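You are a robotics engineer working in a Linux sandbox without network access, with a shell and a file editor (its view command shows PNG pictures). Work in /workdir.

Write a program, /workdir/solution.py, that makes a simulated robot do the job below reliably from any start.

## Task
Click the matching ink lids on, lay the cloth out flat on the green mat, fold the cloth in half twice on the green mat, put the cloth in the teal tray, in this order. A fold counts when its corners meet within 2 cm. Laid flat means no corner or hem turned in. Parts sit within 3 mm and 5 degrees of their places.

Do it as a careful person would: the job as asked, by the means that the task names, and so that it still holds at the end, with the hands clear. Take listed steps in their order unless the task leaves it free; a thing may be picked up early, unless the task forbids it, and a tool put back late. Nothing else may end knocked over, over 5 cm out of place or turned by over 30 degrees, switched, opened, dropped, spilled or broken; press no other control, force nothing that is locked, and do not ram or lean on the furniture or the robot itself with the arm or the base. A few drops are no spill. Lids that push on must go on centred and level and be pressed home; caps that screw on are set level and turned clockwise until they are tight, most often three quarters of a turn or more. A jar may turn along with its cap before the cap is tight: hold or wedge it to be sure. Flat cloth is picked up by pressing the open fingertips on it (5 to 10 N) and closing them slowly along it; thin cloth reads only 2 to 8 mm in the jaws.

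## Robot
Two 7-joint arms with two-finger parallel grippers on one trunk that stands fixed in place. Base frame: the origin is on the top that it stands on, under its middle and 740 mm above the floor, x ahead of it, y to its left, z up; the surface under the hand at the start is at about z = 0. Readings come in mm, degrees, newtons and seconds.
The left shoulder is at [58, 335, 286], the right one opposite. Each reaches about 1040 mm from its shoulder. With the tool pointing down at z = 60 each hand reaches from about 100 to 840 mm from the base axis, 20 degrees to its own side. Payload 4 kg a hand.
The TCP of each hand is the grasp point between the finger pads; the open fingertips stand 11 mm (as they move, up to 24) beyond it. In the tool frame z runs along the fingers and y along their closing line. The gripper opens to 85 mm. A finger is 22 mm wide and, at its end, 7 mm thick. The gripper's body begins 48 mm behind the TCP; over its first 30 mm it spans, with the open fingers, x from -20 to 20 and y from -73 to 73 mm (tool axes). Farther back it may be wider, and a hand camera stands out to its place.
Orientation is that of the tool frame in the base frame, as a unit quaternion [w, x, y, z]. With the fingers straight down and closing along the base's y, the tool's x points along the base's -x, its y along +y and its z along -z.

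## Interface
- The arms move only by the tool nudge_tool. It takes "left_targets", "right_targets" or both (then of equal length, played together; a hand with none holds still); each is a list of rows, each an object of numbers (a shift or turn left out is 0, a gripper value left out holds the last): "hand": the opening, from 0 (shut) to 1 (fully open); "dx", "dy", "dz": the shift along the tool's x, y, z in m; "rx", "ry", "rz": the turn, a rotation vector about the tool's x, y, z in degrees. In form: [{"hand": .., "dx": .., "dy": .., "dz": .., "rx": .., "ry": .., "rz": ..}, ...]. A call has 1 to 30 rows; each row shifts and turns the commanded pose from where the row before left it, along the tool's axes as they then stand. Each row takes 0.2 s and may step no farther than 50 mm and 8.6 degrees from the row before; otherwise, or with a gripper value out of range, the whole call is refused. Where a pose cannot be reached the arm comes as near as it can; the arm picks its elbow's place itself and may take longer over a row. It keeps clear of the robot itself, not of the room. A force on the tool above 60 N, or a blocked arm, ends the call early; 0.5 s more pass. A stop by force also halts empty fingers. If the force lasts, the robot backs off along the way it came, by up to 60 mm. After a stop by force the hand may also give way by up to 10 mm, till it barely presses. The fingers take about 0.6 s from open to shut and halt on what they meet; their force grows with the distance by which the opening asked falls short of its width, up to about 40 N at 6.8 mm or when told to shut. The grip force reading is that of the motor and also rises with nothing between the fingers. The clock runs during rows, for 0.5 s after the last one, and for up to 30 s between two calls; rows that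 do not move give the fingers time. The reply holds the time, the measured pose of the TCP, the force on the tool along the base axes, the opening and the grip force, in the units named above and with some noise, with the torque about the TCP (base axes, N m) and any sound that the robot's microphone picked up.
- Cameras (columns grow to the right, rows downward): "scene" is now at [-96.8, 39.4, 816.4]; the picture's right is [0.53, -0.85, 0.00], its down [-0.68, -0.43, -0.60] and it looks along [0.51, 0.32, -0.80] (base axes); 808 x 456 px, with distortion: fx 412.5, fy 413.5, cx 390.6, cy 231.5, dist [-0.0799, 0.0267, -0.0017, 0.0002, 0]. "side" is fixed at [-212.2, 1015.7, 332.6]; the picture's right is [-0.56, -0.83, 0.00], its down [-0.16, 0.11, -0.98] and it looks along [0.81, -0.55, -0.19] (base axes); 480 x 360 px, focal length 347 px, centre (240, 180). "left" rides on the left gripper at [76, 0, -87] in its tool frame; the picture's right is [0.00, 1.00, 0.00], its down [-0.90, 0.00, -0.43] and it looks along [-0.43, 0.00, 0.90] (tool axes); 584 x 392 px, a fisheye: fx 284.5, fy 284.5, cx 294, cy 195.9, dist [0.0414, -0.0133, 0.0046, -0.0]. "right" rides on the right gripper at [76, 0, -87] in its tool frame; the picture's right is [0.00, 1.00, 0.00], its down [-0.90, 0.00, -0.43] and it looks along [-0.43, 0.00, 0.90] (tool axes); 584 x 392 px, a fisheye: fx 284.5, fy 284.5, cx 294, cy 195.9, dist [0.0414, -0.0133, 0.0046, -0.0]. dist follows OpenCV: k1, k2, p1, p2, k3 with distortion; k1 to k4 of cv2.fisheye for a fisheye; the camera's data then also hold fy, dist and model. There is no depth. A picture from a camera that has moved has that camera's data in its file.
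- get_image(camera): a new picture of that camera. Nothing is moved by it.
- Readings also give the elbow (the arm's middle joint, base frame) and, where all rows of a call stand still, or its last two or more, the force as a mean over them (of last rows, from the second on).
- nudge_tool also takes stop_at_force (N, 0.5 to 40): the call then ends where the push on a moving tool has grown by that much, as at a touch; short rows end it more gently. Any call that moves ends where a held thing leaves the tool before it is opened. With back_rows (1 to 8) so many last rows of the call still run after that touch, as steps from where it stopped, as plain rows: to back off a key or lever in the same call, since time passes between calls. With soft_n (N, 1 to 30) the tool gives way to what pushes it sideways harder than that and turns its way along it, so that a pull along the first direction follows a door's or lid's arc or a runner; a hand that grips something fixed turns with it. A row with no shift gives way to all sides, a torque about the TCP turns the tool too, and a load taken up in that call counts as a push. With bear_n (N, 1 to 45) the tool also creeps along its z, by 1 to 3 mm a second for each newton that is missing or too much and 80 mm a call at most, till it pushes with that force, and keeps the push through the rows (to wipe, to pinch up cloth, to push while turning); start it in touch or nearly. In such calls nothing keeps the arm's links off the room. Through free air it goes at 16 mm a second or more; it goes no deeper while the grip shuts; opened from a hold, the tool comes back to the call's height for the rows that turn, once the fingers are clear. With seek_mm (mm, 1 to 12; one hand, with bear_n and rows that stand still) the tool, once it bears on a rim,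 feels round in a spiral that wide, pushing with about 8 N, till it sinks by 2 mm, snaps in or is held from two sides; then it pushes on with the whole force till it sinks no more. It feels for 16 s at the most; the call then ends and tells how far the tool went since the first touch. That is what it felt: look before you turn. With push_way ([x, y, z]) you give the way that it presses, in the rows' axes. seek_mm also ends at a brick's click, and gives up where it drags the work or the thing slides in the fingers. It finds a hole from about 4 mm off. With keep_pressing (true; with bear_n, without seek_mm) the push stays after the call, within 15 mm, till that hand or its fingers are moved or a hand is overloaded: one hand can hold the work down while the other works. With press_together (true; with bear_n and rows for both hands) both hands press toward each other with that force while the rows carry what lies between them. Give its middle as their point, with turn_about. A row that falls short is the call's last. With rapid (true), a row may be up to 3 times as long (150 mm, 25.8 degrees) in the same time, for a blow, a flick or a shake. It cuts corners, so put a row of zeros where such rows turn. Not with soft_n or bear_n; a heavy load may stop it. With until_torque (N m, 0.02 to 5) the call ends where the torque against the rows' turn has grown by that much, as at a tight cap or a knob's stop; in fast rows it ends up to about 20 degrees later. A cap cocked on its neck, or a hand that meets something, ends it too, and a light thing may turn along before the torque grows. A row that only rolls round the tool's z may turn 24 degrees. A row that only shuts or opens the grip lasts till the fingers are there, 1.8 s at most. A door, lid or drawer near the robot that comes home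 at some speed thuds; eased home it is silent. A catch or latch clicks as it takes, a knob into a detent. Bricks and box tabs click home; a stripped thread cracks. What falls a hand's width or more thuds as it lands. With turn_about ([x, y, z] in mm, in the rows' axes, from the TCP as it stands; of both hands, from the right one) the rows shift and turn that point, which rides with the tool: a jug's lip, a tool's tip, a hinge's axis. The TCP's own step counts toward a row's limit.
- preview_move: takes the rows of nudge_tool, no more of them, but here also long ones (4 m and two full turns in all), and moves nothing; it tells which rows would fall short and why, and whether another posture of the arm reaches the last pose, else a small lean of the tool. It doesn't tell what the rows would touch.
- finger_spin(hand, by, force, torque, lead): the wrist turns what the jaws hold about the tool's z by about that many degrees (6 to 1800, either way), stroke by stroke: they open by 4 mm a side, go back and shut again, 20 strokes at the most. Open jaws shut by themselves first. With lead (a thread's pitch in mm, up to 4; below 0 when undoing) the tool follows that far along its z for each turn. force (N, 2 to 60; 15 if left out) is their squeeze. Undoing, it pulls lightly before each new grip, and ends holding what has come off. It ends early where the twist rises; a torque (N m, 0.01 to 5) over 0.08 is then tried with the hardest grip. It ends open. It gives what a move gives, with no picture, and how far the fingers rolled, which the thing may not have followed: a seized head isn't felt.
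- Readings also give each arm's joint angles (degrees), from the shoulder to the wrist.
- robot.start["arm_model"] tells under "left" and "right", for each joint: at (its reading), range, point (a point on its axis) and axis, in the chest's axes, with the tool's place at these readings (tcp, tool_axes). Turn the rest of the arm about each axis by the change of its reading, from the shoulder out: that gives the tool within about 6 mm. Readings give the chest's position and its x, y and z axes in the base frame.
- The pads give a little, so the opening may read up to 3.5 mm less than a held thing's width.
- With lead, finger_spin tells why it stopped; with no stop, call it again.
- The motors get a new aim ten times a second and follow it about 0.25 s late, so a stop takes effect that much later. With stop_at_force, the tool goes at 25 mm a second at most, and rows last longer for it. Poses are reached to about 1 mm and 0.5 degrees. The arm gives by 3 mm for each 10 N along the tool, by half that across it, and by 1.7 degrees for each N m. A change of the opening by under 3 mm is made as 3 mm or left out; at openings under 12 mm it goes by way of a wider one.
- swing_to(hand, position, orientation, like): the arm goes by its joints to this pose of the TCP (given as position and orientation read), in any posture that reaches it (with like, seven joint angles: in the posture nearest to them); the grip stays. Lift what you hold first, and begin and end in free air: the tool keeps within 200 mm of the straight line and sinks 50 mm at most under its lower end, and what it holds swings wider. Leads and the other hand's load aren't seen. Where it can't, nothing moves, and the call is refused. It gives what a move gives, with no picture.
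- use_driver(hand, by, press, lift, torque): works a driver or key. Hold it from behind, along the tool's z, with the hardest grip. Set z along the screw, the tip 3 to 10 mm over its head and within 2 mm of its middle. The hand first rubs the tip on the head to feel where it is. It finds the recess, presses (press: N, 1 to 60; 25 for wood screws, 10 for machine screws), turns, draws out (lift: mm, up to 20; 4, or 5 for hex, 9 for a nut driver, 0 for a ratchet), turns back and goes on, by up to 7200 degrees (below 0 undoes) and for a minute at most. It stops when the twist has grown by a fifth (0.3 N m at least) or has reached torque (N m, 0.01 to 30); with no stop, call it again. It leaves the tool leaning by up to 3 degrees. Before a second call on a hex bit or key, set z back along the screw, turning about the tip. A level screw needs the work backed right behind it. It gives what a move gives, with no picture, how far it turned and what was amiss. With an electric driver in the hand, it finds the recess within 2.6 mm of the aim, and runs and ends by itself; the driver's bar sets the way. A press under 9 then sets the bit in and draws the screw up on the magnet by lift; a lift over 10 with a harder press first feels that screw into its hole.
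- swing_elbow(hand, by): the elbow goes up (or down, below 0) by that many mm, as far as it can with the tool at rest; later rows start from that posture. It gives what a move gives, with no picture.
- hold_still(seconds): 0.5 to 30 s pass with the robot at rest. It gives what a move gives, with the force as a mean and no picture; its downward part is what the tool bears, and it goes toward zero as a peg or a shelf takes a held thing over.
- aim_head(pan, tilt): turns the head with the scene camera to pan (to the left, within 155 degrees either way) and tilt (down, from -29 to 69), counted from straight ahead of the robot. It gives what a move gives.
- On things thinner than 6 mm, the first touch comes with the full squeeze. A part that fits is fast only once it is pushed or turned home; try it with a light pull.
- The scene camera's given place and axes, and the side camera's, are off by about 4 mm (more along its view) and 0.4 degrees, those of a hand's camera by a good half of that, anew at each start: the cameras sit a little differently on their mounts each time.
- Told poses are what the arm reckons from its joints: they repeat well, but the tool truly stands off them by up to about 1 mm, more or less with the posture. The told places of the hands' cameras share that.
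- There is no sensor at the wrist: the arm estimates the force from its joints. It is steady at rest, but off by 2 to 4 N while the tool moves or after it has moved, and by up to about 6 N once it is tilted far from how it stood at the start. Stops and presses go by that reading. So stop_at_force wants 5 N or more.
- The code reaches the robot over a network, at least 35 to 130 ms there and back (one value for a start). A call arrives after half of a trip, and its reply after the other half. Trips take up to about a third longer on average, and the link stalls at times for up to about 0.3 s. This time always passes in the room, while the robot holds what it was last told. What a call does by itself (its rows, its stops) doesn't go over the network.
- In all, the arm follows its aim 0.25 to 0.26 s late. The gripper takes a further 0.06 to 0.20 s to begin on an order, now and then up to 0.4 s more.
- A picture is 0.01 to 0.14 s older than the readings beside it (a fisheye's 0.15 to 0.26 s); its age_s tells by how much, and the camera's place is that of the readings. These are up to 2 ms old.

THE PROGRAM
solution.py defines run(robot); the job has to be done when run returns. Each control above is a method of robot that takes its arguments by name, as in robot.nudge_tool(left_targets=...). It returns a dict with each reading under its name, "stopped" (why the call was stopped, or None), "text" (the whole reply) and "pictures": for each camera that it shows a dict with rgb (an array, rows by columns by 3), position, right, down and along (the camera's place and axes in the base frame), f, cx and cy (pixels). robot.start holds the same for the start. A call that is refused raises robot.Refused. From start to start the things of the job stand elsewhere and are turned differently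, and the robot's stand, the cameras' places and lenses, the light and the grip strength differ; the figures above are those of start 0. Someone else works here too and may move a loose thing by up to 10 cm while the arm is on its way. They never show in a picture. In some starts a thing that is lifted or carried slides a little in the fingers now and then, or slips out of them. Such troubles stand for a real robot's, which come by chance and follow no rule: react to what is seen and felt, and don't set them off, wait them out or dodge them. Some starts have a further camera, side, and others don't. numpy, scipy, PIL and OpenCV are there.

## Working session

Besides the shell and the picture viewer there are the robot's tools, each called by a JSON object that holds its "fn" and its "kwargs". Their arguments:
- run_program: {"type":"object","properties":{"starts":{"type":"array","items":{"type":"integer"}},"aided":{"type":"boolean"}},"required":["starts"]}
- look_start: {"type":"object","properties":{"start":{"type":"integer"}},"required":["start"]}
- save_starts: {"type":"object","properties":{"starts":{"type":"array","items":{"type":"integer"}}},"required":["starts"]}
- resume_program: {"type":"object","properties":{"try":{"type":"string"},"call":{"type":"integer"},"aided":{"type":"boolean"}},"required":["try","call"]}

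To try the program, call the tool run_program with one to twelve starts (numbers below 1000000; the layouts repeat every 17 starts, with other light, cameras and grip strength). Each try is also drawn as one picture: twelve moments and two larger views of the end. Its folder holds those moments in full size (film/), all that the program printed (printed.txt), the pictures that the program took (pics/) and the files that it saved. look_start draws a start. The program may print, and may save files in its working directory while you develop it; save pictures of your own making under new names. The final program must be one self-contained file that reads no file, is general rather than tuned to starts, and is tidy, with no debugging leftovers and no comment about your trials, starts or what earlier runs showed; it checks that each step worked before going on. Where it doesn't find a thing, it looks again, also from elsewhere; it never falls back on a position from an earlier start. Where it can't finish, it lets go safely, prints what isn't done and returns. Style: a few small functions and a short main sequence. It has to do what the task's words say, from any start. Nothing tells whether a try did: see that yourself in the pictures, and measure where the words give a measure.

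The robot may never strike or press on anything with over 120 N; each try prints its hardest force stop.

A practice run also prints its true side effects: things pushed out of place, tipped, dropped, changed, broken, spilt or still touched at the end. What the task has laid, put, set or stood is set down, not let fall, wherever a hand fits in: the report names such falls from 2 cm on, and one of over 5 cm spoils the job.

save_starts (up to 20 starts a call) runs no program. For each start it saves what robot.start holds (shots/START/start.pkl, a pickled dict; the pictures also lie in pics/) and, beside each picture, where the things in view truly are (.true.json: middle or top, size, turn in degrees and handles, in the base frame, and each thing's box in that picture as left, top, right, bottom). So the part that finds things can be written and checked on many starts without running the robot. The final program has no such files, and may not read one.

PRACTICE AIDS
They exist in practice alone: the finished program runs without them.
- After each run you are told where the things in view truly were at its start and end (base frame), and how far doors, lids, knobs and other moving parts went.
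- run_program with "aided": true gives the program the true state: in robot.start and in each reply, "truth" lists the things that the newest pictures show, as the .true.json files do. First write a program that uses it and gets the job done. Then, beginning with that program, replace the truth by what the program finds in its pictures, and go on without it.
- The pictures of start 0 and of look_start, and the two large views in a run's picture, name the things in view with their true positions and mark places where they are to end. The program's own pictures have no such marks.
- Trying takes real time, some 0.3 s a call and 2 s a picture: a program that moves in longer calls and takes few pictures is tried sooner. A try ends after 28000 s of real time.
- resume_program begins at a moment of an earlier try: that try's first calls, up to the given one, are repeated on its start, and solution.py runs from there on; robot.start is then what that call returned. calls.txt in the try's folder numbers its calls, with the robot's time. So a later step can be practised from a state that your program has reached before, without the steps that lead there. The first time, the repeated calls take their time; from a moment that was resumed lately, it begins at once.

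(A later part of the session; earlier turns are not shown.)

```bash
cd /workdir; cat dev/core.py dev/table.py
```

```text
import pickle  #DBG
import time  #DBG
from itertools import combinations, product

import cv2
import numpy as np
from scipy import ndimage, optimize
from scipy.spatial.transform import Rotation

_log = open('log.txt', 'w')  #DBG
def log(*a): _log.write(' '.join(str(np.round(v, 1).tolist() if isinstance(v, (np.ndarray, float)) else v) for v in a) + '\n'); _log.flush()  #DBG

L, R = 'left', 'right'
SHOULDER = {L: np.array([58., 335., 286.]), R: np.array([58., -335., 286.])}
WRIST_BACK = 310            # from the TCP to the wrist, mm
UPPER_ARM, FOREARM = 420, 314
REACH = (256, 720)          # usable distance of the wrist from the shoulder, mm
FINGERTIP = 24              # how far the shut fingertips stand beyond the TCP, mm


class Trouble(Exception):
    """A step did not go as it should."""


# ---------------------------------------------------------------- geometry

def unit(v):
    return np.asarray(v, float) / np.linalg.norm(v)


def way(degrees):
    return np.array([np.cos(np.radians(degrees)), np.sin(np.radians(degrees))])


def heading(v):
    return np.degrees(np.arctan2(v[1], v[0]))


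def wrap(angle, period=360):
    return (angle + period / 2) % period - period / 2


def gap(a, b):
    return np.linalg.norm(np.subtract(a, b), axis=-1)


def attitude(yaw, tilt, roll=0.0):
    """Fingers down with the camera on the side yaw; tilt leans the fingertips to that side, roll to its left."""
    return Rotation.from_euler('ZYX', [yaw, -tilt, 180 + roll], degrees=True)


def pose(xy, z, yaw, tilt=0.0, roll=0.0, beyond=FINGERTIP):
    """The pose (x, y, z, yaw, tilt, roll) whose point so far beyond the TCP lies at xy, z."""
    tcp = np.array([*xy, z]) - attitude(yaw, tilt, roll).apply([0, 0, beyond])
    return np.array([*tcp, yaw, tilt, roll])


def wrist(hand, p):
    """Where the wrist is in pose p, seen from the shoulder."""
    return p[:3] - attitude(*p[3:]).apply([0, 0, WRIST_BACK]) - SHOULDER[hand]


def elbow_circle(w):
    """The middle of the circle on which the elbow lies for a wrist at w, and the way to its top."""
    along = (w @ w + UPPER_ARM ** 2 - FOREARM ** 2) / (2 * w @ w) * w
    return along, unit([0, 0, 1] - w[2] * w / (w @ w)) * np.sqrt(max(UPPER_ARM ** 2 - along @ along, 1))


def reaches(hand, p):
    """Whether the arm can take pose p with its elbow up and its wrist not bent too far."""
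    w = wrist(hand, p)
    bend = unit(w - sum(elbow_circle(w))) @ attitude(*p[3:]).apply([0, 0, 1])
    return REACH[0] <= np.linalg.norm(w) <= REACH[1] and abs(wrap(p[3] - heading(w))) < 135 and bend > -0.2


def unwound(hand, p):
    """The same pose, its yaw counted so that the last joint stays within its range."""
    outward = heading(wrist(hand, p))
    return np.array([*p[:3], outward + wrap(p[3] - outward), *p[4:]])


def kept_in_reach(hand, p):
    """Pose p, shifted level towards or away from the shoulder if the arm can't get there."""
    w = wrist(hand, p)
    span = np.clip(np.linalg.norm(w), REACH[0] - 2, REACH[1] + 6)
    level = unit(w[:2]) * np.sqrt(max(span ** 2 - w[2] ** 2, 1))
    return p + np.r_[level - w[:2], 0, 0, 0, 0]


def row(a, b, opening):
    """The row of nudge_tool that leads from pose a to pose b."""
    back = attitude(*a[3:]).inv()
    values = [*back.apply((b - a)[:3]) / 1000, *(back * attitude(*b[3:])).as_rotvec(degrees=True)]
    step = dict(zip(('dx', 'dy', 'dz', 'rx', 'ry', 'rz'), map(float, values)))
    return step if opening is None else {**step, 'hand': float(opening) / 85}


# ---------------------------------------------------------------- the arms

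class Arms:
    """The robot, with the poses that its hands were last told to take."""

    def __init__(self, robot):
        self.robot = robot
        self.reading = robot.start
        self.aim = {hand: self.pose(hand) for hand in SHOULDER}
        self.heard = ''
        self.n = 0  #DBG
        self.truth = {t['name']: t for t in robot.start.get('truth', [])}  #DBG
        self.rng = np.random.default_rng(int(abs(robot.start['left_position'][0] * 1000 + robot.start['right_position'][2] * 10 + robot.start['left_position'][1] * 77)))  #DBG

    def pose(self, hand):
        w, x, y, z = self.reading[hand + '_orientation']
        yaw, pitch, roll = Rotation.from_quat([x, y, z, w]).as_euler('ZYX', degrees=True)
        return unwound(hand, np.array([*self.reading[hand + '_position'], yaw, -pitch, wrap(roll - 180)]))

    def tip(self, hand):
        p = self.pose(hand)
        return p[:3] + attitude(*p[3:]).apply([0, 0, FINGERTIP])

    def opening(self, hand):
        return self.reading[hand + '_grip_width']

    def look(self, camera):
        reply = self.robot.get_image(camera=camera)  #DBG
        self.n += 1  #DBG
        self.truth.update({t['name']: t for t in reply.get('truth', [])})  #DBG
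        c = self.truth.get('cloth', {})  #DBG
        log(f'[{self.n}] picture {camera}', c.get('own_corners'), c.get('lies_open'), c.get('top_z'))  #DBG
        pickle.dump((reply['pictures'][camera], self.truth, {k: v for k, v in self.reading.items() if k not in ('pictures', 'truth', 'arm_model')}), open(f'look{self.n:03d}_{camera}.pkl', 'wb'))  #DBG
        return reply['pictures'][camera]  #DBG
        return self.robot.get_image(camera=camera)['pictures'][camera]

    def nudge(self, rows, **options):
        self.reading = self.robot.nudge_tool(**{hand + '_targets': rows[hand] for hand in rows}, **options)
        self.heard += ''.join(line for line in self.reading['text'].splitlines() if line.startswith('heard'))
        self.n += 1  #DBG
        r = self.reading  #DBG
        log(f"[{self.n}] t={r['time_s']}", *[f"{h[0]} n={len(rows[h])} p={np.round(self.pose(h), 1).tolist()} F={r[h + '_force']} w={r[h + '_grip_width']} gf={r[h + '_finger_force']}" for h in rows], [l[:170] for l in r['text'].split('\n') if not l.startswith(('left_', 'right_', 'left joints', 'right joints', 'time_s', 'chest', 'head'))] or '')  #DBG

    def move(self, *stages, step=45.0, **options):
        """Pass through the stages, each {hand: pose or (pose, opening)}; true if the hands arrived."""
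        rows = {hand: [] for hand in stages[0]}
        for stage in stages:
            goals = {hand: goal if isinstance(goal, tuple) else (goal, None) for hand, goal in stage.items()}
            for poses in self._path({hand: unwound(hand, p) for hand, (p, _) in goals.items()}, step):
                for hand, p in poses.items():
                    rows[hand].append(row(self.aim[hand], p, goals[hand][1]))
                    self.aim[hand] = p
        for first in range(0, len(rows[hand]), 30):
            self.nudge({hand: rows[hand][first:first + 30] for hand in rows}, **options)
            if self.reading['stopped']:
                break
        astray = [hand for hand in rows if self.reading['stopped'] or self._astray(hand)]
        for hand in astray:
            log('   resync', hand, self.pose(hand) - self.aim[hand])  #DBG
            self.aim[hand] = self.pose(hand)
        return not astray

    def go(self, hand, *goals, **options):
        return self.move(*({hand: goal} for goal in goals), **options)

    def halted(self, *stages, **options):
        """Move; true if something stopped the move."""
        self.move(*stages, **options)
        return bool(self.reading['stopped'])

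    def insist(self, *stages, **options):
        """Move, and go on to the last stage if the move ended only because the cloth left a hand."""
        arrived = self.move(*stages, **options)
        for _ in range(2):
            if not arrived and 'left the tool' in (self.reading['stopped'] or ''):
                arrived = self.move(stages[-1], **options)
        return arrived

    def ease(self, hand):
        """Take the push off a hand that bears on something, leaving it where it is."""
        push = max(self.reading[hand + '_force'][2] - 3, 0)
        self.aim[hand] = self.pose(hand) - [0, 0, 0.3 * push, 0, 0, 0]
        self.go(hand, self.pose(hand))
        self.aim[hand] = self.pose(hand)

    def raise_elbows(self):
        """Bring back up an elbow that has swung out sideways, where it could meet the room."""
        for hand in SHOULDER:
            middle, top = elbow_circle(wrist(hand, self.pose(hand)))
            elbow = self.reading[hand + '_elbow'] - SHOULDER[hand] - middle
            if unit(elbow) @ unit(top) < 0.9:
                self.reading = self.robot.swing_elbow(hand=hand, by=float(max(top[2] - elbow[2], 10)))
                self.n += 1  #DBG
                log(f'[{self.n}] ELBOW', hand, elbow, top, self.reading[hand + '_elbow'] - SHOULDER[hand] - middle, self.reading[hand + '_joint angles'], self.reading['text'][-300:].replace('\n', ' '))  #DBG

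    def _astray(self, hand):
        give = 3 + 1.5 * max(np.linalg.norm(self.reading[hand + '_force']) - 1, 0)
        return np.abs(self.pose(hand) - self.aim[hand]).max() > give

    def _path(self, goals, step):
        """Evenly spaced poses from the present aims to the goals, none too far from the one before."""
        for count in range(1, 400):
            path = [{hand: kept_in_reach(hand, self.aim[hand] + (goal - self.aim[hand]) * t)
                     for hand, goal in goals.items()} for t in np.linspace(0, 1, count + 1)[1:]]
            moves = np.diff([[self.aim[hand] for hand in goals]] + [list(p.values()) for p in path], axis=0)
            if np.linalg.norm(moves[..., :3], axis=-1).max() <= step and np.linalg.norm(moves[..., 3:], axis=-1).max() <= 8:
                return path
        raise Trouble('no way to that pose')


# ---------------------------------------------------------------- mat, tray and cloth in pictures

class Frame:
    """A level rectangle. Its own axes: a along yaw, b to the left of that."""

    def __init__(self, middle, yaw, size):
        self.middle, self.yaw, self.size = np.asarray(middle, float), yaw, np.asarray(size, float)
        self.axes = np.array([way(yaw), way(yaw + 90)])

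    @classmethod
    def round(cls, points, yaw):
        """The smallest rectangle round the points, its first axis within 45 degrees of yaw."""
        yaw += wrap(cv2.minAreaRect(np.float32(points))[2] - yaw, 90)
        own = points @ np.array([way(yaw), way(yaw + 90)]).T
        low, high = own.min(0), own.max(0)
        return cls((low + high) / 2 @ np.array([way(yaw), way(yaw + 90)]), yaw, high - low)

    def at(self, a, b):
        return self.middle + np.array([a, b]) @ self.axes

    def own(self, xy):
        return (xy - self.middle) @ self.axes.T

    def outside(self, xy):
        """How far points lie outside the rectangle; below 0 within it."""
        return (np.abs(self.own(xy)) - self.size / 2).max(-1)


def green_thing(picture, near, z, sides):
    """The green or teal rectangle with sides in that range whose top is at height z, or None."""
    view = View(picture, near, 450, z, 2.0)
    green = view.seen & (view.redness < -0.1) & (view.blueness > 1.3 * view.redness)
    for least in (21, 3):
        for part in view.blobs(view.tidied(green, 5, least), 3e3, 2e5):
            frame = Frame.round(view.xy[part], heading(view.xy[part].mean(0)))
            if sides[0] < frame.size.min() and frame.size.max() < sides[1]:
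                log('   green', frame.middle, frame.yaw, frame.size)  #DBG
                return frame


def cloth_mask(view, mat):
    """The largest pale patch on the table that has neither the wood's colour nor the mat's."""
    a, b = np.moveaxis(mat.own(view.xy), 2, 0)
    table = view.seen & (b < mat.size[1] / 2 + 20) & (b > -400) & (a < 440)
    chroma = np.dstack([view.redness, view.blueness])
    wood = np.median(chroma[table & view.coloured('wood')], 0)
    green = table & (view.redness < -0.15)
    green = np.median(chroma[green], 0) if green.sum() > 500 else wood - (0.6, -0.2)
    pale = table & (view.blueness > 0.6 * wood[1]) & (view.redness > 0.4 * green[0]) & (view.redness < wood[0] + 0.1)
    core = view.blobs(view.tidied(pale & (view.blueness < 0.15), 1, 25), 3000, 2e5)
    if not core:
        return None
    off = gap(chroma, np.median(chroma[core[0]], 0))
    mask = table & (off < np.minimum(0.6 * gap(chroma, wood), gap(chroma, green))) & (off < 0.3)
    labels, _ = ndimage.label(ndimage.binary_fill_holes(view.tidied(view.tidied(mask, 1, 5), 5, 9)))
    mask = labels == np.bincount(labels[core[0] & (labels > 0)], minlength=2).argmax()
    beyond = mat.outside(view.xy)
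    return mask & (beyond < -4) if (mask & (beyond > 0)).sum() * view.grain ** 2 < 600 else mask


class Cloth:
    """The outline of the cloth as seen from above."""

    def __init__(self, view, mask):
        self.view, self.mask = view, mask
        line = max(cv2.findContours(mask.astype(np.uint8), cv2.RETR_EXTERNAL, cv2.CHAIN_APPROX_NONE)[0], key=len)[:, 0]
        self.outline = view.xy[line[:, 1], line[:, 0]]
        self.middle, self.area = view.xy[mask].mean(0), mask.sum() * view.grain ** 2
        self.whole = not (ndimage.binary_dilation(mask, iterations=3) & ~ndimage.binary_erosion(view.seen)).any()

    def within(self, tip, depth):
        """The place on the cloth so far in from a tip of its outline."""
        near = self.view.xy[self.mask & (gap(self.view.xy, tip) < 45)]
        return tip + depth * unit(near.mean(0) - tip)

    def squareness(self, tip):
        """How well the outline at a tip matches a square corner, from 0 to 1."""
        inward = heading(self.within(tip, 1) - tip)
        rays = self.view.xy - (tip - 3 * way(inward))
        near = np.linalg.norm(rays, axis=2) < 70
        wedge = (rays @ way(inward - 45) > 0) & (rays @ way(inward + 45) > 0)
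        return (near & wedge & self.mask).sum() / (near & (wedge | self.mask)).sum()

    def corners(self):
        """The four points of the outline that span most, counterclockwise."""
        hull = cv2.approxPolyDP(cv2.convexHull(np.float32(self.outline)), 2, True)[:, 0]
        return np.array(max(combinations(hull, 4), key=lambda four: cv2.contourArea(np.array(four))), float)

    def horns(self):
        """The two tips on either side of the deepest bay of the outline."""
        ends = np.sort(cv2.convexHull(np.float32(self.outline), returnPoints=False)[:, 0])
        stretches = [self.outline.take(range(i, j + 1), 0, mode='wrap') for i, j in zip(ends, [*ends[1:], ends[0] + len(self.outline)])]
        depth = lambda s: np.abs((s - s[0]) @ way(heading(s[-1] - s[0]) + 90)).max()
        bay = max(stretches, key=lambda s: depth(s) + min(gap(s[0], s[-1]) - 130, 0))
        return bay[[0, -1]]
```

```bash
cd /workdir; cat dev/cloth.py
```

```text
# ---------------------------------------------------------------- looking round

CAMERA = (76, 0, -87)                        # a hand's camera, in the tool frame
PARKED = pose((330, -200), 220, 20)          # where the right hand waits
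CLOTH = np.array([277., 316.])               # the cloth's sides, mm


def look_down(arms, xy, yaw, height):
    """A picture from the left hand's camera that has xy in the middle of its clear part."""
    for tilt in range(10, 60, 2):
        eye = np.r_[xy - height * np.tan(np.radians(tilt - 9.5)) * way(yaw), height]
        p = np.r_[eye - attitude(yaw, tilt).apply(CAMERA), yaw, tilt, 0]
        if reaches(L, p):
            break
    arms.raise_elbows()
    arms.insist({L: (p, 85), R: (PARKED, 85)})
    return arms.look(L)


def find_green(arms, name, near, z, sides):
    """Look for the mat or the tray near a place, then beside it, and measure it from above."""
    for aside in (0, 120, -120):
        far = look_down(arms, near + way(135) * aside, 45, 450)
        for picture in (far, None):
            rough = green_thing(picture or arms.look('scene'), near, z, sides)
            close = rough and green_thing(look_down(arms, rough.middle, rough.yaw, 450), rough.middle, z, sides)
            if close:
                return close
    raise Trouble(f'the {name} cannot be found')


def find_edge(arms, mat):
    """How far to the left of the mat's middle the table ends: where the wood's colour stops."""
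    view = View(look_down(arms, mat.at(60, 130), mat.yaw, 400), mat.at(60, 220), 200, 0)
    across = mat.size[1] / 2 + np.arange(8, 120)
    colour = np.median(view.at(view.blueness - view.redness, [[mat.at(a, b) for a in range(0, 140, 5)] for b in across]), axis=1)
    return across[np.argmax(colour[6:] - colour[:-6]) + 3]


def find_cloth(arms, mat, near, height=470, z=4):
    """Look for the cloth near a place, then elsewhere, till it is seen whole."""
    for xy in (near, mat.middle, mat.at(-300, -130), mat.at(0, -230), mat.at(-500, -100)):
        for _ in range(2):
            view = View(look_down(arms, xy, mat.yaw, height), xy, 300, z, 1.5)
            mask = cloth_mask(view, mat)
            if mask is None:
                break
            cloth = Cloth(view, mask)
            log('   cloth', mat.own(cloth.middle), f'{100 * cloth.area / CLOTH.prod():.0f}', cloth.whole, mat.own(cloth.corners()))  #DBG
            if cloth.whole and gap(cloth.middle, xy) < 120:
                return cloth
            xy, height = cloth.middle, 500
    raise Trouble('the cloth cannot be found')


# ---------------------------------------------------------------- the block of ink pads

def find_block(arms, near):
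    for aside in (0, 60, -60):
        ink = ink_things(look_down(arms, near + aside * way(135), 45, 400), LID_ON_PAD[1][1])
        if ink:
            return Frame(ink.middle, ink.yaw, BLOCK)
    raise Trouble('the block of ink pads cannot be found')


def move_block(arms, block, goal):
    """Take the block by its long sides and set it down with its middle at goal, turned as it was."""
    for _ in range(4):
        yaw = 20 + wrap(block.yaw - 20, 180)
        tilt = min(over(L, xy, 0, yaw)[4] for xy in (block.middle, goal))
        at = lambda xy, z, opening: (over(L, xy, z - sink(opening), yaw, tilt), opening)
        arms.go(L, at(block.middle, 70, 85))
        if arms.go(L, at(block.middle, 40, 85)) and arms.go(L, at(block.middle, 4, 85), step=5, stop_at_force=10):
            arms.go(L, at(block.middle, 3, 58), at(block.middle, 3, 58))
            arms.go(L, (arms.aim[L], 0))
            held = arms.aim[L]
            shift = np.r_[goal - block.middle, 0, 0, 0, 0]
            if abs(arms.opening(L) - BLOCK[1]) < 6:
                arms.go(L, held + [0, 0, 8, 0, 0, 0], held + shift + [0, 0, 8, 0, 0, 0], step=20)
                arms.go(L, raised(arms.aim[L] - [0, 0, 11, 0, 0, 0], 0), step=2, stop_at_force=10)
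        arms.go(L, (arms.aim[L], 85))
        arms.go(L, raised(arms.aim[L], 100))
        block = find_block(arms, goal)
        if gap(block.middle, goal) < 12:
            return block
    raise Trouble('the block of ink pads could not be moved')


def clear_mat(arms, mat, block, cloth):
    """If the block stands on the mat, set it beside it; returns where the block is then."""
    if mat.outside(rectangle(block.middle, block.yaw, *BLOCK)).min() > 5:
        return block
    spots = [mat.at(-mat.size[0] / 2 - a, b) for a in (125, 165) for b in (80, 110, 50)]
    return move_block(arms, block, max(spots, key=lambda xy: min(Frame(xy, block.yaw, BLOCK).outside(cloth.outline).min(), 50)))


# ---------------------------------------------------------------- handling cloth

PRESS = {L: 9, R: 14}                        # how far the fingertips are aimed into what they press on, mm
WALL = -325                                  # the hands stay to the left of this, in the mat's axes


def sink(opening):
    """How much higher the fingertips stand when open than when shut."""
    return 13 * (opening / 85) ** 2.4


def over(hand, xy, z, yaw, tilt=0, roll=0):
    """The pose with the shut fingertips' lowest edge at xy, z, as near that tilt as the arm reaches."""
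    poses = (pose(xy, z + 11 * abs(np.sin(np.radians(t))), yaw, t, roll) for t in sorted(range(-60, 75), key=lambda t: abs(t - tilt)))
    return next((p for p in poses if reaches(hand, p)), pose(xy, z, yaw, 30))


def turned_to(xy, z, turn, opening):
    """The pose of a tool so turned that has the lowest corner of its fingertips at xy, z."""
    low = np.abs(turn.as_matrix()[2, :2]) @ (11, opening / 2 + 6)
    yaw, pitch, roll = turn.as_euler('ZYX', degrees=True)
    return pose(xy, z + low - sink(opening), yaw, -pitch, wrap(roll - 180))


def leaning(hand, xy, z, yaw, opening=0, least=0):
    """The goal with the fingertips at xy, z, the tool leaning away from the shoulder as far as the reach asks."""
    axis = np.r_[way((45 if least else heading(xy - SHOULDER[hand][:2])) - 90), 0]
    for lean in range(least, 80):
        p = turned_to(xy, z, Rotation.from_rotvec(axis * lean, degrees=True) * attitude(yaw, 0), opening)
        if np.linalg.norm(wrist(hand, p)) <= REACH[1]:
            break
    return p, opening


def held(hand, xy, z, bar, splay=0, lean=0, opening=0):
    """The goal with the fingertips' lowest corner at xy, z: tilted along the bar, then leant about it as the reach asks."""
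    for angle in sorted(range(-70, 70), key=lambda angle: abs(angle - lean)) + [lean]:
        turn = Rotation.from_rotvec(np.r_[way(bar), 0] * -angle, degrees=True) * attitude(bar, splay)
        p = turned_to(xy, z, turn, opening)
        if reaches(hand, p):
            break
    return p, opening


class Grip:
    """The fingertips of one hand on the cloth: where they meet, with which yaw and tilt, and from which opening."""

    def __init__(self, hand, xy, yaw, tilt=0, opening=50, floor=2):
        self.hand, self.xy, self.yaw, self.opening, self.floor = hand, xy, yaw, opening, floor
        self.tilt = over(hand, xy, floor - 15, yaw, tilt)[4]

    def at(self, z, opening=0, shift=0, roll=0):
        """The goal that has the fingertips so high above the floor, and shifted so far."""
        return over(self.hand, self.xy + shift, self.floor + z - sink(opening), self.yaw, self.tilt, roll), opening

    def closing(self, share, z=None):
        """The goal with this share of the opening left, pressing unless a height is given."""
        return self.at(z or -PRESS[self.hand], share * self.opening if share > 0.25 else 0)


def pinch(arms, grips):
    """Press the open fingertips on the cloth and close them along it; true if all hands hold cloth."""
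    at = lambda share, z=None: {g.hand: g.closing(share, z) for g in grips}
    if arms.halted(at(1, 110), at(1, 50)) or arms.halted(at(1, 25), at(1, 8), at(1, -2), at(1), step=26):
        return False
    log('NOTE', [arms.reading[g.hand + '_force'] for g in grips])  #DBG
    arms.insist(*map(at, np.linspace(0.9, 0, 10)))
    log('GRIP', [(arms.opening(g.hand), g.tilt) for g in grips])  #DBG
    return holds_cloth(arms, grips)


def holds_cloth(arms, grips):
    return all(1 < arms.opening(g.hand) < 20 for g in grips)


def unpinch(arms, grips):
    """Undo a pinch: press down, open the fingertips along the cloth and lift them."""
    stages = [{g.hand: g.closing(share) for g in grips} for share in np.linspace(0.3, 1, 8)]
    if not arms.halted({g.hand: g.closing(0) for g in grips}, step=15):
        arms.insist(stages[0])
        arms.move(*stages[1:])
    let_go(arms, [g.hand for g in grips], grips[0].opening)


def let_go(arms, hands, opening):
    arms.insist({hand: (arms.aim[hand], opening) for hand in hands})
    arms.insist({hand: raised(arms.aim[hand], 130) for hand in hands}, step=30)


def drag(arms, mat, strokes):
    """Slide the cloth under the shut fingertips; strokes has a start and a shift for each hand used."""
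    grips = {}
    for hand, (start, shift) in strokes.items():
        yaw = mat.yaw if len(strokes) > 1 else heading(start - SHOULDER[hand][:2])
        grips[Grip(hand, start, yaw, over(hand, start + shift, -4, yaw)[4], floor=0)] = shift
    at = lambda share, z: {g.hand: g.at(z + 2 * (mat.outside(g.xy + share * shift) < 5), 0, share * shift) for g, shift in grips.items()}
    if not (arms.halted(at(0, 110), at(0, 45)) or arms.halted(at(0, 8), at(0, -0.5), step=20)):
        arms.move(*(at(share, -0.5) for share in (0.25, 0.5, 0.75, 1)), step=10)
    arms.insist({hand: raised(arms.aim[hand], 80) for hand in strokes})


# ---------------------------------------------------------------- laying the cloth out

def off_block(xy, yaw, block):
    """The place nearest xy at which the open fingers don't touch the block."""
    while block.outside(rectangle(xy, yaw, 22, 66)).min() < 6:
        xy = xy + 2 * unit(xy - block.at(np.clip(block.own(xy)[0], -80, 80), 0))
    return xy


def facing(cloth, mat, ends):
    """The way that a side of the cloth faces, as the nearest of the mat's own axes."""
    out = way(heading(ends[1] - ends[0]) + 90)
    a, b = mat.axes @ out * np.sign(out @ (np.mean(ends, 0) - cloth.middle))
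    return np.array([np.sign(a), 0] if abs(a) > abs(b) else [0, np.sign(b)])


def clear_grip(mat, block, hand, xy, yaw, tilt):
    """A grip near xy that keeps the fingers off the block and the wrist off the wall."""
    a, b = mat.own(off_block(xy, yaw, block))
    xy = mat.at(a, max(b, WALL))
    for turn in np.linspace(wrap(yaw - mat.yaw), 0, 10):
        grip = Grip(hand, xy, mat.yaw + turn, tilt, P['opening'], 2 * (mat.outside(xy) < 0))
        if mat.own((wrist(hand, grip.at(0)[0]) + SHOULDER[hand])[:2])[1] > WALL - 1:
            break
    return grip


def spread(arms, mat, block, ends, out, span):
    """Take the cloth at the ends of a side, let it hang and draw it out flat the way that side faces.

    A side that runs along the mat is drawn across the mat; one that runs across it, along the free table beside it.
    """
    along = np.abs(out[::-1])
    ends = dict(zip((R, L), sorted(ends, key=lambda xy: mat.own(xy) @ along)))
    turn = wrap(heading(ends[L] - ends[R]) - heading(along @ mat.axes))
    lane = np.clip(mat.own(rectangle(block.middle, block.yaw, *BLOCK))[:, 1].min() - 175, -180, -140)
    finish = {(0, 1): (span / 2 - 145, 165), (0, -1): (span / 2 - 145, -190), (-1, 0): (-520, lane), (1, 0): (-230, lane)}[tuple(out)]
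    place = lambda hand, back, span: mat.at(*(finish - back * out + (1 if hand == L else -1) * span / 2 * along))
    yaws = {R: mat.yaw, L: mat.yaw + 45 * along[1]}
    tilts = {hand: over(hand, place(hand, 0, span), -10, yaws[hand], 15 * along[0])[4] for hand in yaws}
    grips = [clear_grip(mat, block, hand, xy, yaws[hand] + turn, min(tilts[hand], P['tilt'])) for hand, xy in ends.items()]
    hang = lambda back, z, span: {hand: over(hand, place(hand, back, span), z, yaws[hand], tilts[hand]) for hand in yaws}
    if not pinch(arms, grips):
        return let_go(arms, yaws, 50)
    slack = min(max(gap(*ends.values()), 170), span)
    apart = (slack - gap(*ends.values())) / 2 * unit(ends[L] - ends[R])
    arms.move({g.hand: g.at(130, 0, apart if g.hand == L else -apart) for g in grips}, step=35)
    if not holds_cloth(arms, grips):
        log('NOTE lost at first lift')  #DBG
        arms.insist({g.hand: g.at(15) for g in grips}, step=25)
        return let_go(arms, yaws, 50)
    run_up = P['runup'] if out[1] > 0 else 320
    arms.insist(hang(200, 325, slack), hang(run_up, 325, slack), step=35)
    if not arms.move(hang(run_up, 325, span), step=4, stop_at_force=13):
        span = gap(arms.tip(L), arms.tip(R)) - 12
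    log('SPAN', span)  #DBG
    peek(arms, 'hang')  #DBG
    arms.raise_elbows()
    arms.insist(hang(run_up - 20, 270, span), hang(run_up - 230, 55, span), hang(0, 12, span), step=30)
    unpinch(arms, [Grip(hand, place(hand, 0, span), yaws[hand], tilts[hand], P['release'], 2 * (out[1] > 0)) for hand in yaws])


def best_side(cloth, mat, last):
    """The side to take next: with square corners, in reach, and not the one that was just held."""
    corners = cloth.corners()

    def merit(ends):
        out = facing(cloth, mat, ends)
        reach = gap(ends, SHOULDER[R][:2]).min() < 980 and mat.own(ends)[:, 1].min() > WALL - 30
        worth = sum(map(cloth.squareness, ends)) + 0.15 * abs(out[1]) - 0.3 * (out @ last > 0) + 2 * reach
        log('   side', out, np.array([cloth.squareness(e) * 100 for e in ends]), gap(*ends), round(worth, 2))  #DBG
        return worth

    return max((corners[[i - 1, i]] for i in range(4)), key=merit)


def flat_frame(cloth, mat):
    """The rectangle that the cloth would cover if its straight hems stayed where they are."""
    def misfit(p):
        outside = Frame(p[:2], p[2], size).outside(cloth.outline[::3])
        return np.sum(np.maximum(outside - 2, 0) / 3 - 1 / (1 + (outside / 4) ** 2))

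    around = Frame.round(cloth.outline, mat.yaw)
    size = CLOTH if around.size[0] < 296 else CLOTH[::-1]
    fits = [optimize.minimize(misfit, np.r_[around.at(*(size - around.size) / 2 * sign), around.yaw], method='Powell')
            for sign in product((-1, 1), repeat=2)]
    best = min(fits, key=lambda fit: fit.fun).x
    return Frame(best[:2], best[2], size)


def flaws(cloth, frame):
    """Where the outline falls short of the flat cloth's: by how much, the place and the way out; worst first."""
    found = []
    for a, b in product((-1, 0, 1), repeat=2):
        if a or b:
            ideal, outward = frame.at(*frame.size / 2 * (a, b)), unit(np.array([a, b]) @ frame.axes)
            edge = cloth.outline[gap(cloth.outline, ideal).argmin()]
            found.append(((ideal - edge) @ outward - 3 * abs(a * b), edge, outward))
    return sorted(found, key=lambda flaw: -flaw[0])


def lies_flat(cloth, frame):
    """Whether the outline follows the flat cloth's all the way round."""
    log('   flat?', -frame.outside(cloth.outline).min(), frame.outside(cloth.outline).max())  #DBG
    outside = frame.outside(cloth.outline)
    return outside.min() > -9.5 and outside.max() < 15


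def place_for(frame, mat):
    """Where on the mat the flat cloth belongs: at its near right corner, which both hands reach best."""
    return Frame(mat.at(*(frame.size - mat.size) / 2 + (22, 20)), mat.yaw, frame.size)


def in_place(cloth, mat):
    own = mat.own(cloth.corners())
    return mat.outside(cloth.outline).max() < -5 and np.sort(own[:, 0])[1] < -145


def slide(arms, mat, cloth, frame, b):
    """Pull the cloth by its left or right hem till its middle is at b; what is tucked under behind rolls out."""
    side = 1 if b > mat.own(frame.middle)[1] else -1
    goal = Frame(mat.at(mat.own(place_for(frame, mat).middle)[0], b), mat.yaw, frame.size)
    own, strokes = frame.own(cloth.outline), {}
    for hand, end in ((R, -1), (L, 1)):
        cornered = gap(own, frame.size / 2 * (end, side)).min() < 12
        a, hem = own[np.argmax(side * own[:, 1] - 3 * np.abs(end * own[:, 0] - frame.size[0] / 2 + (25 if cornered else 65)))]
        start = frame.at(a, hem - side * 18)
        strokes[hand] = (start, goal.at(a, side * (frame.size[1] / 2 - 18)) - start)
    log('SLIDE', side, round(b), [(mat.own(s[0]).round().tolist(), (s[1] @ mat.axes.T).round().tolist()) for s in strokes.values()])  #DBG
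    drag(arms, mat, strokes)


def smooth(arms, mat, cloth):
    """Slide the cloth off the mat and back on either side, so that the mat's edges turn out tucked hems."""
    for slides_left in range(P['rounds'], -1, -1):
        if cloth.area < 0.62 * CLOTH.prod() or mat.outside(cloth.middle) > 0:
            break
        frame = flat_frame(cloth, mat)
        flat, b = lies_flat(cloth, frame), mat.own(frame.middle)[1]
        log('FLAWS', mat.own(frame.middle), frame.yaw - mat.yaw, frame.size, [(round(f[0]), frame.own(frame.middle + f[2]).round().astype(int).tolist()) for f in flaws(cloth, frame)])  #DBG
        if flat and in_place(cloth, mat):
            return cloth, True
        beyond = (mat.size[1] - frame.size[1]) / 2 + 54
        if flat or b > beyond - 25:
            slide(arms, mat, cloth, frame, mat.own(place_for(frame, mat).middle)[1])
        elif slides_left > 1:
            slide(arms, mat, cloth, frame, beyond if b < -30 else -beyond)
        else:
            break
        cloth = find_cloth(arms, mat, mat.middle)
    return cloth, False


def lay_flat(arms, mat, block, cloth):
    out = np.zeros(2)
    for _ in range(P['passes']):
        if cloth.area < 0.42 * CLOTH.prod():
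            side = cloth.horns()
            ends, span = [cloth.within(end, 22) for end in side], P['span1']
            out = facing(cloth, mat, side)
        else:
            side = best_side(cloth, mat, out)
            out = facing(cloth, mat, side)
            along = unit(side[1] - side[0])
            inward = way(heading(along) + 90)
            ends = side + P['inset'] * inward + [18 * along, -18 * along]
            span = CLOTH[int(gap(*side) > 290 or out[0] != 0)] - 39 - P['slack']
        log('PASS', out, [mat.own(e).round().tolist() for e in ends])  #DBG
        spread(arms, mat, block, ends, out, span)
        cloth, flat = smooth(arms, mat, find_cloth(arms, mat, mat.at(-10, 50 * out[1]) if out[1] else mat.at(-390, -170)))
        if flat:
            return cloth
    raise Trouble('the cloth does not lie flat')


# ---------------------------------------------------------------- folding

def peek(arms, what):  #DBG
    if P.get('peek'): arms.look('side'); report(arms, 'PEEK ' + what)  #DBG


def report(arms, what):  #DBG
    if 'cloth' not in arms.truth: return log(what)  #DBG
    k, m = np.array(arms.truth['cloth']['own_corners'], float), Frame(np.array(arms.truth['green mat']['top'][:2]), 45, (380, 360))  #DBG
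    d = gap(k[:, None], k[None]); pairs = min(((d[0, 1], d[2, 3]), (d[0, 3], d[1, 2])), key=max)  #DBG
    log(what, np.c_[m.own(k[:, :2]), k[:, 2]].round().astype(int).tolist(), 'pairs', np.array(pairs).round(), 'all', round(d.max()), 'open', arms.truth['cloth']['lies_open'])  #DBG


def fold_first(arms, mat, cloth):
    """Lift the cloth by its midline, so that its halves hang together, and lay it down with the crease on the left."""
    flat = Frame.round(cloth.outline, mat.yaw)
    corners = cloth.corners()
    near, far = corners[np.argsort(flat.own(corners)[:, 0])].reshape(2, 2, 2).mean(1) - 1.5 * mat.axes[1]
    grips = [Grip(R, near + P['in1R'] * way(flat.yaw), flat.yaw, 38, P['open1']), Grip(L, far - P['in1L'] * way(flat.yaw), flat.yaw, 10, P['open1'])]
    drop = flat.size[1] / 2 - 27
    crease = drop + 32 - mat.size[1] / 2
    at = lambda b, z, lean=0, opening=0: {g.hand: held(g.hand, mat.at(mat.own(g.xy)[0], crease + b), z, mat.yaw, g.tilt, lean, opening) for g in grips}
    if not pinch(arms, grips):
        return unpinch(arms, grips)
    arms.insist({g.hand: g.at(drop + 35) for g in grips}, at(-280, drop + 25), step=30)
    peek(arms, 'hang1')  #DBG
    arms.insist(at(-150, drop - 18, 10), at(-75, 60, 25), at(-25, 18, 35), at(0, 8, 35), step=18)
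    arms.insist(at(0, 8, 35, 18))
    arms.insist(at(18, 30, 35, 18), at(18, 120, 10, 18), step=15)


def on_crease(xy, z, bar, opening=0):
    """The goal for the left hand at a crease that runs along bar, with the cloth to its right."""
    return {L: held(L, xy, z, bar, 0, 15, opening)}


def take_crease(arms, xy, bar, layers):
    """Rest one fingertip on the cloth at xy and push the crease up against it with the other, so that all layers are held."""
    at = lambda z, opening: {L: held(L, xy + opening / 2 * way(bar + 90), 2.2 * layers + z, bar, 0, 5, opening)}
    arms.move(at(110, 46), at(30, 46))
    if arms.move(at(8, 46), step=5, stop_at_force=14):
        arms.move(at(-5.5, 46), step=7)
        log('NOTE', arms.reading[L + '_force'])  #DBG
        arms.insist(*(at(-5.5, opening) for opening in range(41, 10, -5)), at(-2.5, 0), at(-2.5, 0))
    else:
        arms.go(L, (arms.aim[L], 0))
    if P.get('peek2'): arms.look(L)  #DBG
    log('GRIP', arms.opening(L))  #DBG
    return arms.opening(L) > 1


def leave_crease(arms):
    here = arms.aim[L]
    arms.insist({L: (here + [0, 0, 2, 0, 0, 0], 20)})
    arms.insist({L: here + np.r_[11 * way(here[3] + 90), 25, 0, 0, 0]}, {L: here + np.r_[8 * way(here[3] + 90), 90, 0, 0, 0]}, step=15)


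def bend(mat, frame, hitch, turn, b, z):
    """The stages that draw the lying cloth round a bend, like a trailer, so that the place held ends at b."""
    arm, ahead, inward = gap(hitch, frame.middle), heading(hitch - frame.middle), np.sign(turn) * 90
    length = arm + frame.size @ frame.size / 12 / arm
    place = lambda t, radius: hitch + length * (way(ahead + t) - way(ahead)) - radius * (way(ahead + t + inward) - way(ahead + inward))
    radius = np.interp(b, [mat.own(place(turn, r))[1] for r in (20, 400)], (20, 400))
    log('NOTE tow', radius, length, mat.own(place(turn, radius)))  #DBG
    return [on_crease(place(t, radius), z, frame.yaw + t) for t in np.linspace(0, turn, 13)], place(turn, radius)


def tow_to_edge(arms, mat, strip, edge):
    """Turn the strip across the mat, so that its leading end juts over the table's edge."""
    hitch, bar = strip.at(*strip.size / 2 - (20, P['bite1'])), mat.yaw + 90
    if take_crease(arms, hitch, strip.yaw, 2):
        stages, end = bend(mat, strip, hitch, bar - strip.yaw, edge + 1, 10)
        arms.move(*stages, on_crease(mat.at(mat.own(end)[0], edge + 1), 10, bar), step=25)
    leave_crease(arms)


def edgewise(xy, z, bar, lean, opening=0):
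    """The goal for the left hand with the middle of its fingertips at xy, z, leant so far to the left of bar."""
    yaw, pitch, roll = (Rotation.from_rotvec(np.r_[way(bar), 0] * -lean, degrees=True) * attitude(bar, 15)).as_euler('ZYX', degrees=True)
    return {L: (pose(xy, z, yaw, -pitch, wrap(roll - 180)), opening)}


def fold_second(arms, mat, strip, edge):
    """Take both layers of the jutting end by their faces and turn it over like a page."""
    out, bar, length = way(strip.yaw), strip.yaw - 90, strip.size[0]
    right = strip.at(*(0, P['grip2']) - strip.size / 2)
    along = lambda b: right + out * (b - mat.own(right)[1]) / (out @ mat.axes[1])
    at = lambda b, z=0, opening=38, lean=85: edgewise(along(b), z, bar, lean, opening)
    arms.move(at(edge + 55, 150, lean=40), at(edge + 55, 30, 70), at(edge + 50, -5, 70), at(edge + 12, -5, 70), at(edge + 12))
    arms.move(at(edge - 12), step=2, stop_at_force=6)
    touched = mat.own(arms.tip(L)[:2])[1]
    log('NOTE touch', touched, edge, arms.reading[L + '_force'], arms.reading['stopped'])  #DBG
    start = along(touched + 6)
    right = right + (touched - edge) * out
    depth = length - gap(start, right)
    goal = right + (depth + P['short']) * out
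    arms.insist(at(touched + 6), *(at(touched + 6, 0, opening) for opening in (25, 15, 0, 0)))
    log('GRIP', arms.opening(L), 'depth', depth)  #DBG
    if arms.opening(L) < 1:
        arms.move(at(edge + 50), at(edge + 55, 150, lean=40))
        return
    page = lambda t: edgewise(goal + (start - goal) * (1 + np.cos(np.pi * t)) / 2, P['z2'] * t + P['apex'] * length * np.sin(np.pi * t), bar, 85 - (85 + P['lean2']) * t)
    if arms.halted(*map(page, np.linspace(0, 1, 13)[1:]), step=18):
        return let_go(arms, [L], 18)
    peek(arms, 'over')  #DBG
    leave = lambda back, z, lean=-P['lean2']: edgewise(goal - back * out, z, bar, lean, 18)
    arms.insist(leave(0, P['z2'] + 5))
    arms.insist(leave(25, P['z2'] + 9), leave(30, 120, -30), step=15)


def is_rectangle(cloth, size, tolerance):
    """Whether the outline has four straight sides of these lengths."""
    corners = cloth.corners()
    sides = gap(corners, np.roll(corners, 1, 0))
    off = min((sides - np.tile(sizes, 2) for sizes in (size, size[::-1])), key=lambda d: np.abs(d).max())
    bent = max(abs(cv2.pointPolygonTest(np.float32(corners), tuple(map(float, xy)), True)) for xy in cloth.outline[::3])
    log('VERDICT', size, sides, off, bent, gap(corners[0], corners[2]) - gap(corners[1], corners[3]), cloth.area / CLOTH.prod() * 100)  #DBG
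    return max(np.abs(off).max(), bent) < tolerance


def as_strip(cloth, mat, size):
    """The rectangle of the once folded cloth, with the crease on its left; its leading end may be out of sight."""
    seen = max((Frame.round(cloth.outline, mat.yaw + turn) for turn in (0, 90)), key=lambda frame: frame.size[0])
    jutting = mat.own(cloth.outline)[:, 1].max() > mat.size[1] / 2 + 12
    if is_rectangle(cloth, np.array([seen.size[0] - 3 if jutting else size[0], size[1]]), P['tol1']):
        return Frame(seen.at((size[0] + 3 - seen.size[0]) / 2 * jutting, 0), seen.yaw, size)


def fold_twice(arms, mat, edge, cloth):
    """Fold the flat cloth; returns the packet, or None if a fold went wrong."""
    size = flat_frame(cloth, mat).size / (1, 2)
    fold_first(arms, mat, cloth)
    near = mat.at(-30, -80)
    for _ in range(6):
        cloth = find_cloth(arms, mat, near, 400, 6)
        if cloth.area < 0.4 * CLOTH.prod() and mat.outside(cloth.outline).max() < 0:
            cloth = find_cloth(arms, mat, cloth.middle, 330, 8)
            report(arms, 'STAGE PACKET'); arms.look('side')  #DBG
            return Frame.round(cloth.outline, mat.yaw) if is_rectangle(cloth, size / (2, 1), P['tol2']) else None
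        report(arms, 'STAGE STRIP')  #DBG
        strip = as_strip(cloth, mat, size)
        if not strip:
            return None
        jut = mat.own(strip.at(size[0] / 2, 0))[1] - edge
        log('NOTE strip', strip.yaw - mat.yaw, strip.size, jut)  #DBG
        if abs(strip.yaw - mat.yaw - 90) < 10 and 14 < jut < 38:
            fold_second(arms, mat, strip, edge)
        else:
            tow_to_edge(arms, mat, strip, edge)
        near = mat.at(-70, 70)


# ---------------------------------------------------------------- into the tray

def slide_into_tray(arms, mat, tray, packet):
    """Take the packet by its second crease and draw it, lying, over the rim like a sledge."""
    nose, bar = packet.at(P['aside'], packet.size[1] / 2 - P['bite2']), tray.yaw - 90
    if take_crease(arms, nose, packet.yaw, 4):
        stages = []
        if tray.outside(nose) > 60:
            stages, nose = bend(mat, packet, nose, bar - packet.yaw, mat.own(tray.middle)[1], 18)
        way_in = [(a, z) for a, z in ((-170, 30), (-140, 48), (-40, 48), (10, 35)) if a > tray.own(nose)[0] - 20] + [(P['nose'], 16)]
        arms.move(*stages, *(on_crease(tray.at(a, 0), z, bar) for a, z in way_in), step=18)
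    leave_crease(arms)


def put_in_tray(arms, mat, packet):
    for _ in range(4):
        tray = find_green(arms, 'tray', mat.at(300, 0), 26, (170, 270))
        slide_into_tray(arms, mat, tray, packet)
        near, yaw = arms.tip(L)[:2], arms.aim[L][3]
        cloth = find_cloth(arms, mat, near - 50 * way(yaw + 90), 380, 10)
        report(arms, 'STAGE TRAY'); arms.look('side')  #DBG
        log('NOTE tray', tray.outside(cloth.outline).max())  #DBG
        is_rectangle(cloth, packet.size, 0)  #DBG
        if tray.outside(cloth.outline).max() < 0:
            return
        packet = Frame.round(cloth.outline, yaw)
    raise Trouble('the cloth is not in the tray')
```

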